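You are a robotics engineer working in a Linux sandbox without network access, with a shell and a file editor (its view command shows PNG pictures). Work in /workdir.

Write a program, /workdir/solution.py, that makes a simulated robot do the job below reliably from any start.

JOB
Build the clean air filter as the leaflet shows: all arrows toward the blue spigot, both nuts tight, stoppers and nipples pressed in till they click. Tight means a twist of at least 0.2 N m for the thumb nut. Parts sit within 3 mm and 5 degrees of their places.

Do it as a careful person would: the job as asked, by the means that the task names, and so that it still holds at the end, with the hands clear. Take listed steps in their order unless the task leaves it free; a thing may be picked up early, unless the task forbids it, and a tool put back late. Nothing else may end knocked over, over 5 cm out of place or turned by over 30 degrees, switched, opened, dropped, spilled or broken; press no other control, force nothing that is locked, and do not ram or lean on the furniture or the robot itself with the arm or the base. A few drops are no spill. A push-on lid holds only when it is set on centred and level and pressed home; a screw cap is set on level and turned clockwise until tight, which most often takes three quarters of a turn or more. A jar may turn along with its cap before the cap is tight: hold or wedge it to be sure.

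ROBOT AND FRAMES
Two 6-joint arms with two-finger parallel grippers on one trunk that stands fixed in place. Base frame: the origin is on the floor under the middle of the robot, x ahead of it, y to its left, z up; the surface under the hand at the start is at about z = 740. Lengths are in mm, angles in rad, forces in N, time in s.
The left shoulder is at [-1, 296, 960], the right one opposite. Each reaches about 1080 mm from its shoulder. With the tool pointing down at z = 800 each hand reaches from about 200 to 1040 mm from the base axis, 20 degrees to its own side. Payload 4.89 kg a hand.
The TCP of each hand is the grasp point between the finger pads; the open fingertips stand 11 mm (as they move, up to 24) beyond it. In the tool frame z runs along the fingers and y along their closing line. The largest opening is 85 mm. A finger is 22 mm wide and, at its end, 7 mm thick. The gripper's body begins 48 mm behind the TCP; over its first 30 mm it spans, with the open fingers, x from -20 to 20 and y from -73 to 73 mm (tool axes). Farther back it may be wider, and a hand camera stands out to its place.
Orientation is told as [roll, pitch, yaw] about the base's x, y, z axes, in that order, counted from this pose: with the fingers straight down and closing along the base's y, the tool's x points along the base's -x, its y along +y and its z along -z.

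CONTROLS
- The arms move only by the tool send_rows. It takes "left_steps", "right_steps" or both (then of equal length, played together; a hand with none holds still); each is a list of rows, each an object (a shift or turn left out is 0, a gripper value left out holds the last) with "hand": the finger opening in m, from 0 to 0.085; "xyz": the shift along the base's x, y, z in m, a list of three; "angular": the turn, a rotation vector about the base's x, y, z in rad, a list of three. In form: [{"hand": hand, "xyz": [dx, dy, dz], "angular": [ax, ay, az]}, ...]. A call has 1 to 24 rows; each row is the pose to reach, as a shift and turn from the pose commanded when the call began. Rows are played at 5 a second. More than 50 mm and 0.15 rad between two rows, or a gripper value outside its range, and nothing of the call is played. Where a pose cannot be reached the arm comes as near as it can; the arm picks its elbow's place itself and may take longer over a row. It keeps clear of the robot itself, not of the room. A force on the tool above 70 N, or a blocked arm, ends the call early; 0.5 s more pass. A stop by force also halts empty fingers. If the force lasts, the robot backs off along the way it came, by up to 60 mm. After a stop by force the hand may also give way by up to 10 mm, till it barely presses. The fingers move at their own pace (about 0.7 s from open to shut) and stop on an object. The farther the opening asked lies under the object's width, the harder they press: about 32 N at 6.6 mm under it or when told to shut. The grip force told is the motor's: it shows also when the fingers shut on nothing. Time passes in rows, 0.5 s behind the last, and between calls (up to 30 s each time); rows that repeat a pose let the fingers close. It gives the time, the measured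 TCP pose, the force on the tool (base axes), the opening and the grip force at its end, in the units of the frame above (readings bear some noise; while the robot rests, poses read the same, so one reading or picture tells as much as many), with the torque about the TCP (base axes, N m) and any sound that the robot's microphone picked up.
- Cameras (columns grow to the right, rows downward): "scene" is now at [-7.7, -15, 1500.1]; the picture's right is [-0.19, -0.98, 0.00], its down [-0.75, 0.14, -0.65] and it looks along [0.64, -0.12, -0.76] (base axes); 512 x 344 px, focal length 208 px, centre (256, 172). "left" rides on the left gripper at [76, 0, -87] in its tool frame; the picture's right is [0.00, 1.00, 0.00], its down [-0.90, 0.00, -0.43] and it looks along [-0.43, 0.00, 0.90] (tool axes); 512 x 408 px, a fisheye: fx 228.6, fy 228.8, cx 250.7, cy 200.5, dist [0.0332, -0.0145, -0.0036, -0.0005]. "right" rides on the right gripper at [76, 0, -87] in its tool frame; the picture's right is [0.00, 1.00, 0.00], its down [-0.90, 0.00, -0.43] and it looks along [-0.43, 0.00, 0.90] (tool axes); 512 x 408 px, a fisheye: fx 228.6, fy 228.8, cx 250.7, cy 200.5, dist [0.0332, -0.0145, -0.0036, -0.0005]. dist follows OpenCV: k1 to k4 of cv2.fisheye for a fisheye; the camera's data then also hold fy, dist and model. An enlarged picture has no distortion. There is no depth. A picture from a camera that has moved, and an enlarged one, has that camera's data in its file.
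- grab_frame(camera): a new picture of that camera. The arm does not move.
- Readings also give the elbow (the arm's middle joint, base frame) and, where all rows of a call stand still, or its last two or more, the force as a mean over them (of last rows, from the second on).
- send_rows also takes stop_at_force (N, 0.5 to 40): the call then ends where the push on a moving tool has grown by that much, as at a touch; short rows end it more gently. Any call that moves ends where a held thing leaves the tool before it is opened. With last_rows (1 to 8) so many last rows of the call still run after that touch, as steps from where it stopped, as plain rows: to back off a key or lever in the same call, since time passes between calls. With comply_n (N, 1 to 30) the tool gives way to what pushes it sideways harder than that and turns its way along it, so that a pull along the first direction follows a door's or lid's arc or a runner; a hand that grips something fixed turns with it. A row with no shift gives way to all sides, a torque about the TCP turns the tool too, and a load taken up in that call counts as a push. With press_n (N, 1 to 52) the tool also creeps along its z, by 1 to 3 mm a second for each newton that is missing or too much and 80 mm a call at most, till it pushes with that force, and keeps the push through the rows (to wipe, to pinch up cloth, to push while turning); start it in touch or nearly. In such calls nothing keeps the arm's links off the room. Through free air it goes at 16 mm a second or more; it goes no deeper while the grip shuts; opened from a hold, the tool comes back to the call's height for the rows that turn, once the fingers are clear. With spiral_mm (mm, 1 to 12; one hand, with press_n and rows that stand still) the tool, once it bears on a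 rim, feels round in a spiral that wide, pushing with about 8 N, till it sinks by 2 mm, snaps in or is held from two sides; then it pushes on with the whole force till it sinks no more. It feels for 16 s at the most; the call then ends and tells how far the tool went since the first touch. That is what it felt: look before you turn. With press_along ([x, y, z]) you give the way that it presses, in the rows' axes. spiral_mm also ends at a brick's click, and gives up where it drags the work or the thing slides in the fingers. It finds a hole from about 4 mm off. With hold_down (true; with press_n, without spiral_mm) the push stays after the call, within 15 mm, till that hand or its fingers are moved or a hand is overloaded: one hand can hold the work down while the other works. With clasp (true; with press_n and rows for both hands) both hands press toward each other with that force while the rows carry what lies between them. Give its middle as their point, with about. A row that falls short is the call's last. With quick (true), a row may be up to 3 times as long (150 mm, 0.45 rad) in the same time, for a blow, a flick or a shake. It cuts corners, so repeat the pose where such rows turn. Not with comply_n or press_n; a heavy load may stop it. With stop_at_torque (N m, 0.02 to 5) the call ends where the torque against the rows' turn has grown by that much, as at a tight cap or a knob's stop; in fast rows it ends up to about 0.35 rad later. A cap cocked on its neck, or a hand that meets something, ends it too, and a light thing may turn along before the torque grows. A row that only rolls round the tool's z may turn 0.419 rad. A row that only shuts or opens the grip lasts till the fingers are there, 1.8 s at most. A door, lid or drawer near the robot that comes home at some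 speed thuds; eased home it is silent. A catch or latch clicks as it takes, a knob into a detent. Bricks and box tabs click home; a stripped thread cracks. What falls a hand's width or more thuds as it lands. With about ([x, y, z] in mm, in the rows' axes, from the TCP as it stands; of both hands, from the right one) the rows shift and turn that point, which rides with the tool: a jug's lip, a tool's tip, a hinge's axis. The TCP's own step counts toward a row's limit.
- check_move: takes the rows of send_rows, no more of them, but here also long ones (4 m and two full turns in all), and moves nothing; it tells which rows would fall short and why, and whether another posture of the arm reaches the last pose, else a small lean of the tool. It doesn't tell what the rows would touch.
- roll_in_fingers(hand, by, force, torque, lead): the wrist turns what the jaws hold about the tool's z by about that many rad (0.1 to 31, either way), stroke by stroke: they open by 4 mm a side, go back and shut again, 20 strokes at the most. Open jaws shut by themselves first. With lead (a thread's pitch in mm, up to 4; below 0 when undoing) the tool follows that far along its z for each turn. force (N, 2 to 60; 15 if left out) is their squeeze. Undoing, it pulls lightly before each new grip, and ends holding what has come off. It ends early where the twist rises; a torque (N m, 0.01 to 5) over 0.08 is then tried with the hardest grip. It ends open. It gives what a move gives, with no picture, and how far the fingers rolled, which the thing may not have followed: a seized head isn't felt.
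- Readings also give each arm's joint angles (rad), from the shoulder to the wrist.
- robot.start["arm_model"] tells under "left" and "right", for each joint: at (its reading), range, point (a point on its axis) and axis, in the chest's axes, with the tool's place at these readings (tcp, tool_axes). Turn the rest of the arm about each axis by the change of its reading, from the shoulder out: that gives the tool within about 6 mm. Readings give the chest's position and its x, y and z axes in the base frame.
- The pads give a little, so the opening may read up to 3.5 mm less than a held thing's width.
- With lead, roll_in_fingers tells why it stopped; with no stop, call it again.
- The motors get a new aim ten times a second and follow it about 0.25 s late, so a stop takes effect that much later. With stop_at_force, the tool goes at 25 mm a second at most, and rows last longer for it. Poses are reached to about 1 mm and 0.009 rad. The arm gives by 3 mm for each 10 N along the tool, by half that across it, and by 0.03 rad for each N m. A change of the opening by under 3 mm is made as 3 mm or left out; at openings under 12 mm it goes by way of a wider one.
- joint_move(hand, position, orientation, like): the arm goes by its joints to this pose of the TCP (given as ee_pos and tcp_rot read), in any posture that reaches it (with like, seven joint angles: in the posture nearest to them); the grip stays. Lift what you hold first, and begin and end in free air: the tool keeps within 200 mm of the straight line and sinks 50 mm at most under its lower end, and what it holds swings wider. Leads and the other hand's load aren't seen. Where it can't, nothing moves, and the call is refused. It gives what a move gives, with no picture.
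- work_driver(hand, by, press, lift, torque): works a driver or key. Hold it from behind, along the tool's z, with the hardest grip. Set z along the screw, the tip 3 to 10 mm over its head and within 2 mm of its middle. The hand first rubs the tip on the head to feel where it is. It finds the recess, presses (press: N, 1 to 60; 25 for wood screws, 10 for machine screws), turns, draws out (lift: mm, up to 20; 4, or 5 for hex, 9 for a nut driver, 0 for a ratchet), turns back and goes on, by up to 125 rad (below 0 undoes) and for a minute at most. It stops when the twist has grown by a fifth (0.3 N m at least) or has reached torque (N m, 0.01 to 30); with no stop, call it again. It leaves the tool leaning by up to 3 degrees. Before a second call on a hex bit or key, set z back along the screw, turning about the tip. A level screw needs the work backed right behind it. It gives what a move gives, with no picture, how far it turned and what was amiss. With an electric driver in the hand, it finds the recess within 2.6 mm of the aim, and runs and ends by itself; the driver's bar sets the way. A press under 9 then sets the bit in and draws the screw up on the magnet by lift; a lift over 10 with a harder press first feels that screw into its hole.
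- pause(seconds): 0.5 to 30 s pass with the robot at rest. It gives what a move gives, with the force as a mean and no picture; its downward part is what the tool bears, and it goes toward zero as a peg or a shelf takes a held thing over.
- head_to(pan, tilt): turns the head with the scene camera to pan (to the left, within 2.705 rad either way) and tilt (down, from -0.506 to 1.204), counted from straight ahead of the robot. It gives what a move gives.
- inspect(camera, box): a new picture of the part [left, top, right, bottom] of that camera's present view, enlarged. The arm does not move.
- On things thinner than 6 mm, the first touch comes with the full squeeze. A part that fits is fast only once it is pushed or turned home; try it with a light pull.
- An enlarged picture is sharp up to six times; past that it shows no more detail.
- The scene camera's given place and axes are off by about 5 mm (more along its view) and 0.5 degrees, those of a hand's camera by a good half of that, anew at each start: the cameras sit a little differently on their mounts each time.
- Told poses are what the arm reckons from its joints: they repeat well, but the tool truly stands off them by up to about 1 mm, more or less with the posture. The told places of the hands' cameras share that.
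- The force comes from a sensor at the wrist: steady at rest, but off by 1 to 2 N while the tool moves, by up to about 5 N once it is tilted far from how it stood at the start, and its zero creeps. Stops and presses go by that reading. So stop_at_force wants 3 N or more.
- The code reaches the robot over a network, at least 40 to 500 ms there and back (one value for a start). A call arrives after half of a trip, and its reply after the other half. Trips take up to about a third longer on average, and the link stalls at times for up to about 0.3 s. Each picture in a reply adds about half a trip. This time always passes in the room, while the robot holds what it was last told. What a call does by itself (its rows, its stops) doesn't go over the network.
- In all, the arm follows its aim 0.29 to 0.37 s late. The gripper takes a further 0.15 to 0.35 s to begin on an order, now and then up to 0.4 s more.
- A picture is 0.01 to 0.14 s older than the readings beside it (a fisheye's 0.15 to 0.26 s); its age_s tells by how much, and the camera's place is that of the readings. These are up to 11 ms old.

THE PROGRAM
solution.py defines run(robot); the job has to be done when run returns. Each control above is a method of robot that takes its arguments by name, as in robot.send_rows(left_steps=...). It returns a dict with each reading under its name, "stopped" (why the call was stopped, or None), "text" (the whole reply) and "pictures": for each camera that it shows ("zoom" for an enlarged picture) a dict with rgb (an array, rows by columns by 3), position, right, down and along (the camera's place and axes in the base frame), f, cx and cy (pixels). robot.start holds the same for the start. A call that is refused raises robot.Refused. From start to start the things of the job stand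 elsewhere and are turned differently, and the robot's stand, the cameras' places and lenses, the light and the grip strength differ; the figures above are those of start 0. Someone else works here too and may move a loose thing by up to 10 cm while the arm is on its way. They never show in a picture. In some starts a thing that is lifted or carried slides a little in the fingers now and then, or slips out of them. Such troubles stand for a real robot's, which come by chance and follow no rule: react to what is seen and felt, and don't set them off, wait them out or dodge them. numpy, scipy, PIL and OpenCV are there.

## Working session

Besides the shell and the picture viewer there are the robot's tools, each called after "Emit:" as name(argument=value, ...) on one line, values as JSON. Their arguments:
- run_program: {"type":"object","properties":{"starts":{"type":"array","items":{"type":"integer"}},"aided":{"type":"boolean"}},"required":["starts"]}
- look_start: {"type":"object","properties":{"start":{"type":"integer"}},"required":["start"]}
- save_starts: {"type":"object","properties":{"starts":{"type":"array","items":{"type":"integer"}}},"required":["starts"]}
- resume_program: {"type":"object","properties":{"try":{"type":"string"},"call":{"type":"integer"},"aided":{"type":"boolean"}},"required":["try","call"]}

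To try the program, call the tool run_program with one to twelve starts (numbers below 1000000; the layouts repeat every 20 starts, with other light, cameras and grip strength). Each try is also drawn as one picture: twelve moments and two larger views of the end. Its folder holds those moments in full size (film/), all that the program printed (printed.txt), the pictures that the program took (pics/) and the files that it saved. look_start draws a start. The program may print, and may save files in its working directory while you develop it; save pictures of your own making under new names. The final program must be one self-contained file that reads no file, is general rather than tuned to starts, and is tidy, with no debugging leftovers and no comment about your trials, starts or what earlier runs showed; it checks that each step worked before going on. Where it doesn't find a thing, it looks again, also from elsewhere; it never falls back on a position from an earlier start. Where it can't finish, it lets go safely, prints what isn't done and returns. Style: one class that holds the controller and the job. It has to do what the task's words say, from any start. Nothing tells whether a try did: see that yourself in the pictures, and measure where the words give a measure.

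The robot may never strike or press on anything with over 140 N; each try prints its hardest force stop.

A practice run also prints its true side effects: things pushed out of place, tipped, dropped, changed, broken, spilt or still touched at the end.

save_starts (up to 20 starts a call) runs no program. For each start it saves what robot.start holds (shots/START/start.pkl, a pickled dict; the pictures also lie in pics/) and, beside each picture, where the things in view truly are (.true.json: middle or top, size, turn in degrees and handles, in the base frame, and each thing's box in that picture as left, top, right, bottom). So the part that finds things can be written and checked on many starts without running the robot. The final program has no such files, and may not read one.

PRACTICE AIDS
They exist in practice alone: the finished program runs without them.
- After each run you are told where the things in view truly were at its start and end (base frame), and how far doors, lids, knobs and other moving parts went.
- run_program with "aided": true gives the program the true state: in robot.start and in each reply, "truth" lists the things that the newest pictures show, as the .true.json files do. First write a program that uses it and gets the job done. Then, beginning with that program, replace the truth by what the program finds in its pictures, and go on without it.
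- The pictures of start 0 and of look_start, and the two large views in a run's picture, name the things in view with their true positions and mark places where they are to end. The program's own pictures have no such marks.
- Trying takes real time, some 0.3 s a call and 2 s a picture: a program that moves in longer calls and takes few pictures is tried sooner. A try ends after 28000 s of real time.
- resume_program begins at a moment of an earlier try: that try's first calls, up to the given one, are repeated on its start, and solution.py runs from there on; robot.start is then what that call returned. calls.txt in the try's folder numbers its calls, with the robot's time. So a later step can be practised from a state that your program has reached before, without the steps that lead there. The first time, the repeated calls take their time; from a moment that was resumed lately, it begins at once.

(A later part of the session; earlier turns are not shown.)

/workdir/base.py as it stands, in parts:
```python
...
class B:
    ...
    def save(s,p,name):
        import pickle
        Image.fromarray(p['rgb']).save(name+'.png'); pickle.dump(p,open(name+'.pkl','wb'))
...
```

```bash
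cd /workdir && d=$(ls -d runs/027_*5149); ls $d $d/film; tail -15 $d/printed.txt; python - <<'E'
import glob,os
from PIL import Image, ImageDraw
d=glob.glob('runs/027_*5149')[0]
fs=[f for f in sorted(glob.glob(d+'/pics/*.png')) if 'zoom' in f][-18:]
S=Image.new('RGB',(6*300,3*300))
for i,f in enumerate(fs):
    im=Image.open(f).convert('RGB'); im.thumbnail((300,300)); ImageDraw.Draw(im).text((2,2),os.path.basename(f),fill='yellow'); S.paste(im,(300*(i%6),300*(i//6)))
S.save('v/b.png')
E
```

```text
runs/027_start5149:
calls.txt
film
film.png
pics
printed.txt
solution.py

runs/027_start5149/film:
00_0s.png
01_29s.png
02_71s.png
03_108s.png
04_139s.png
05_197s.png
06_244s.png
07_340s.png
08_485s.png
09_740s.png
10_1025s.png
11_1131s.png
stopper: the fingers did not close on it
The filter is built.
```

View /workdir/v/b.png

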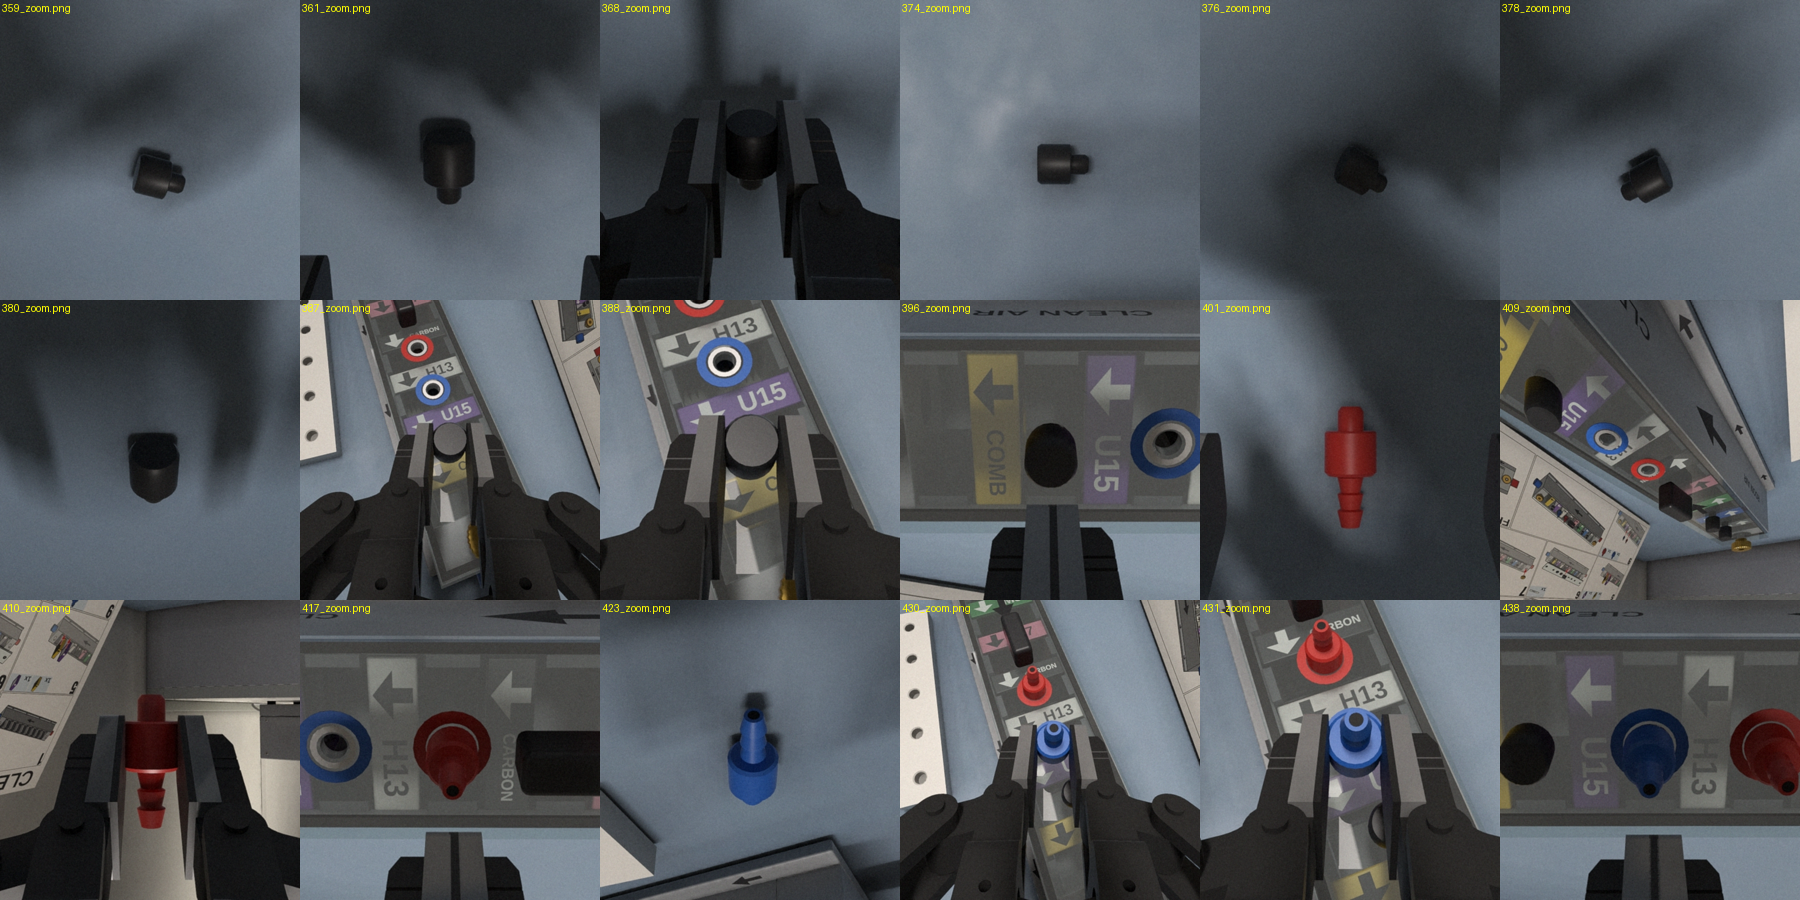

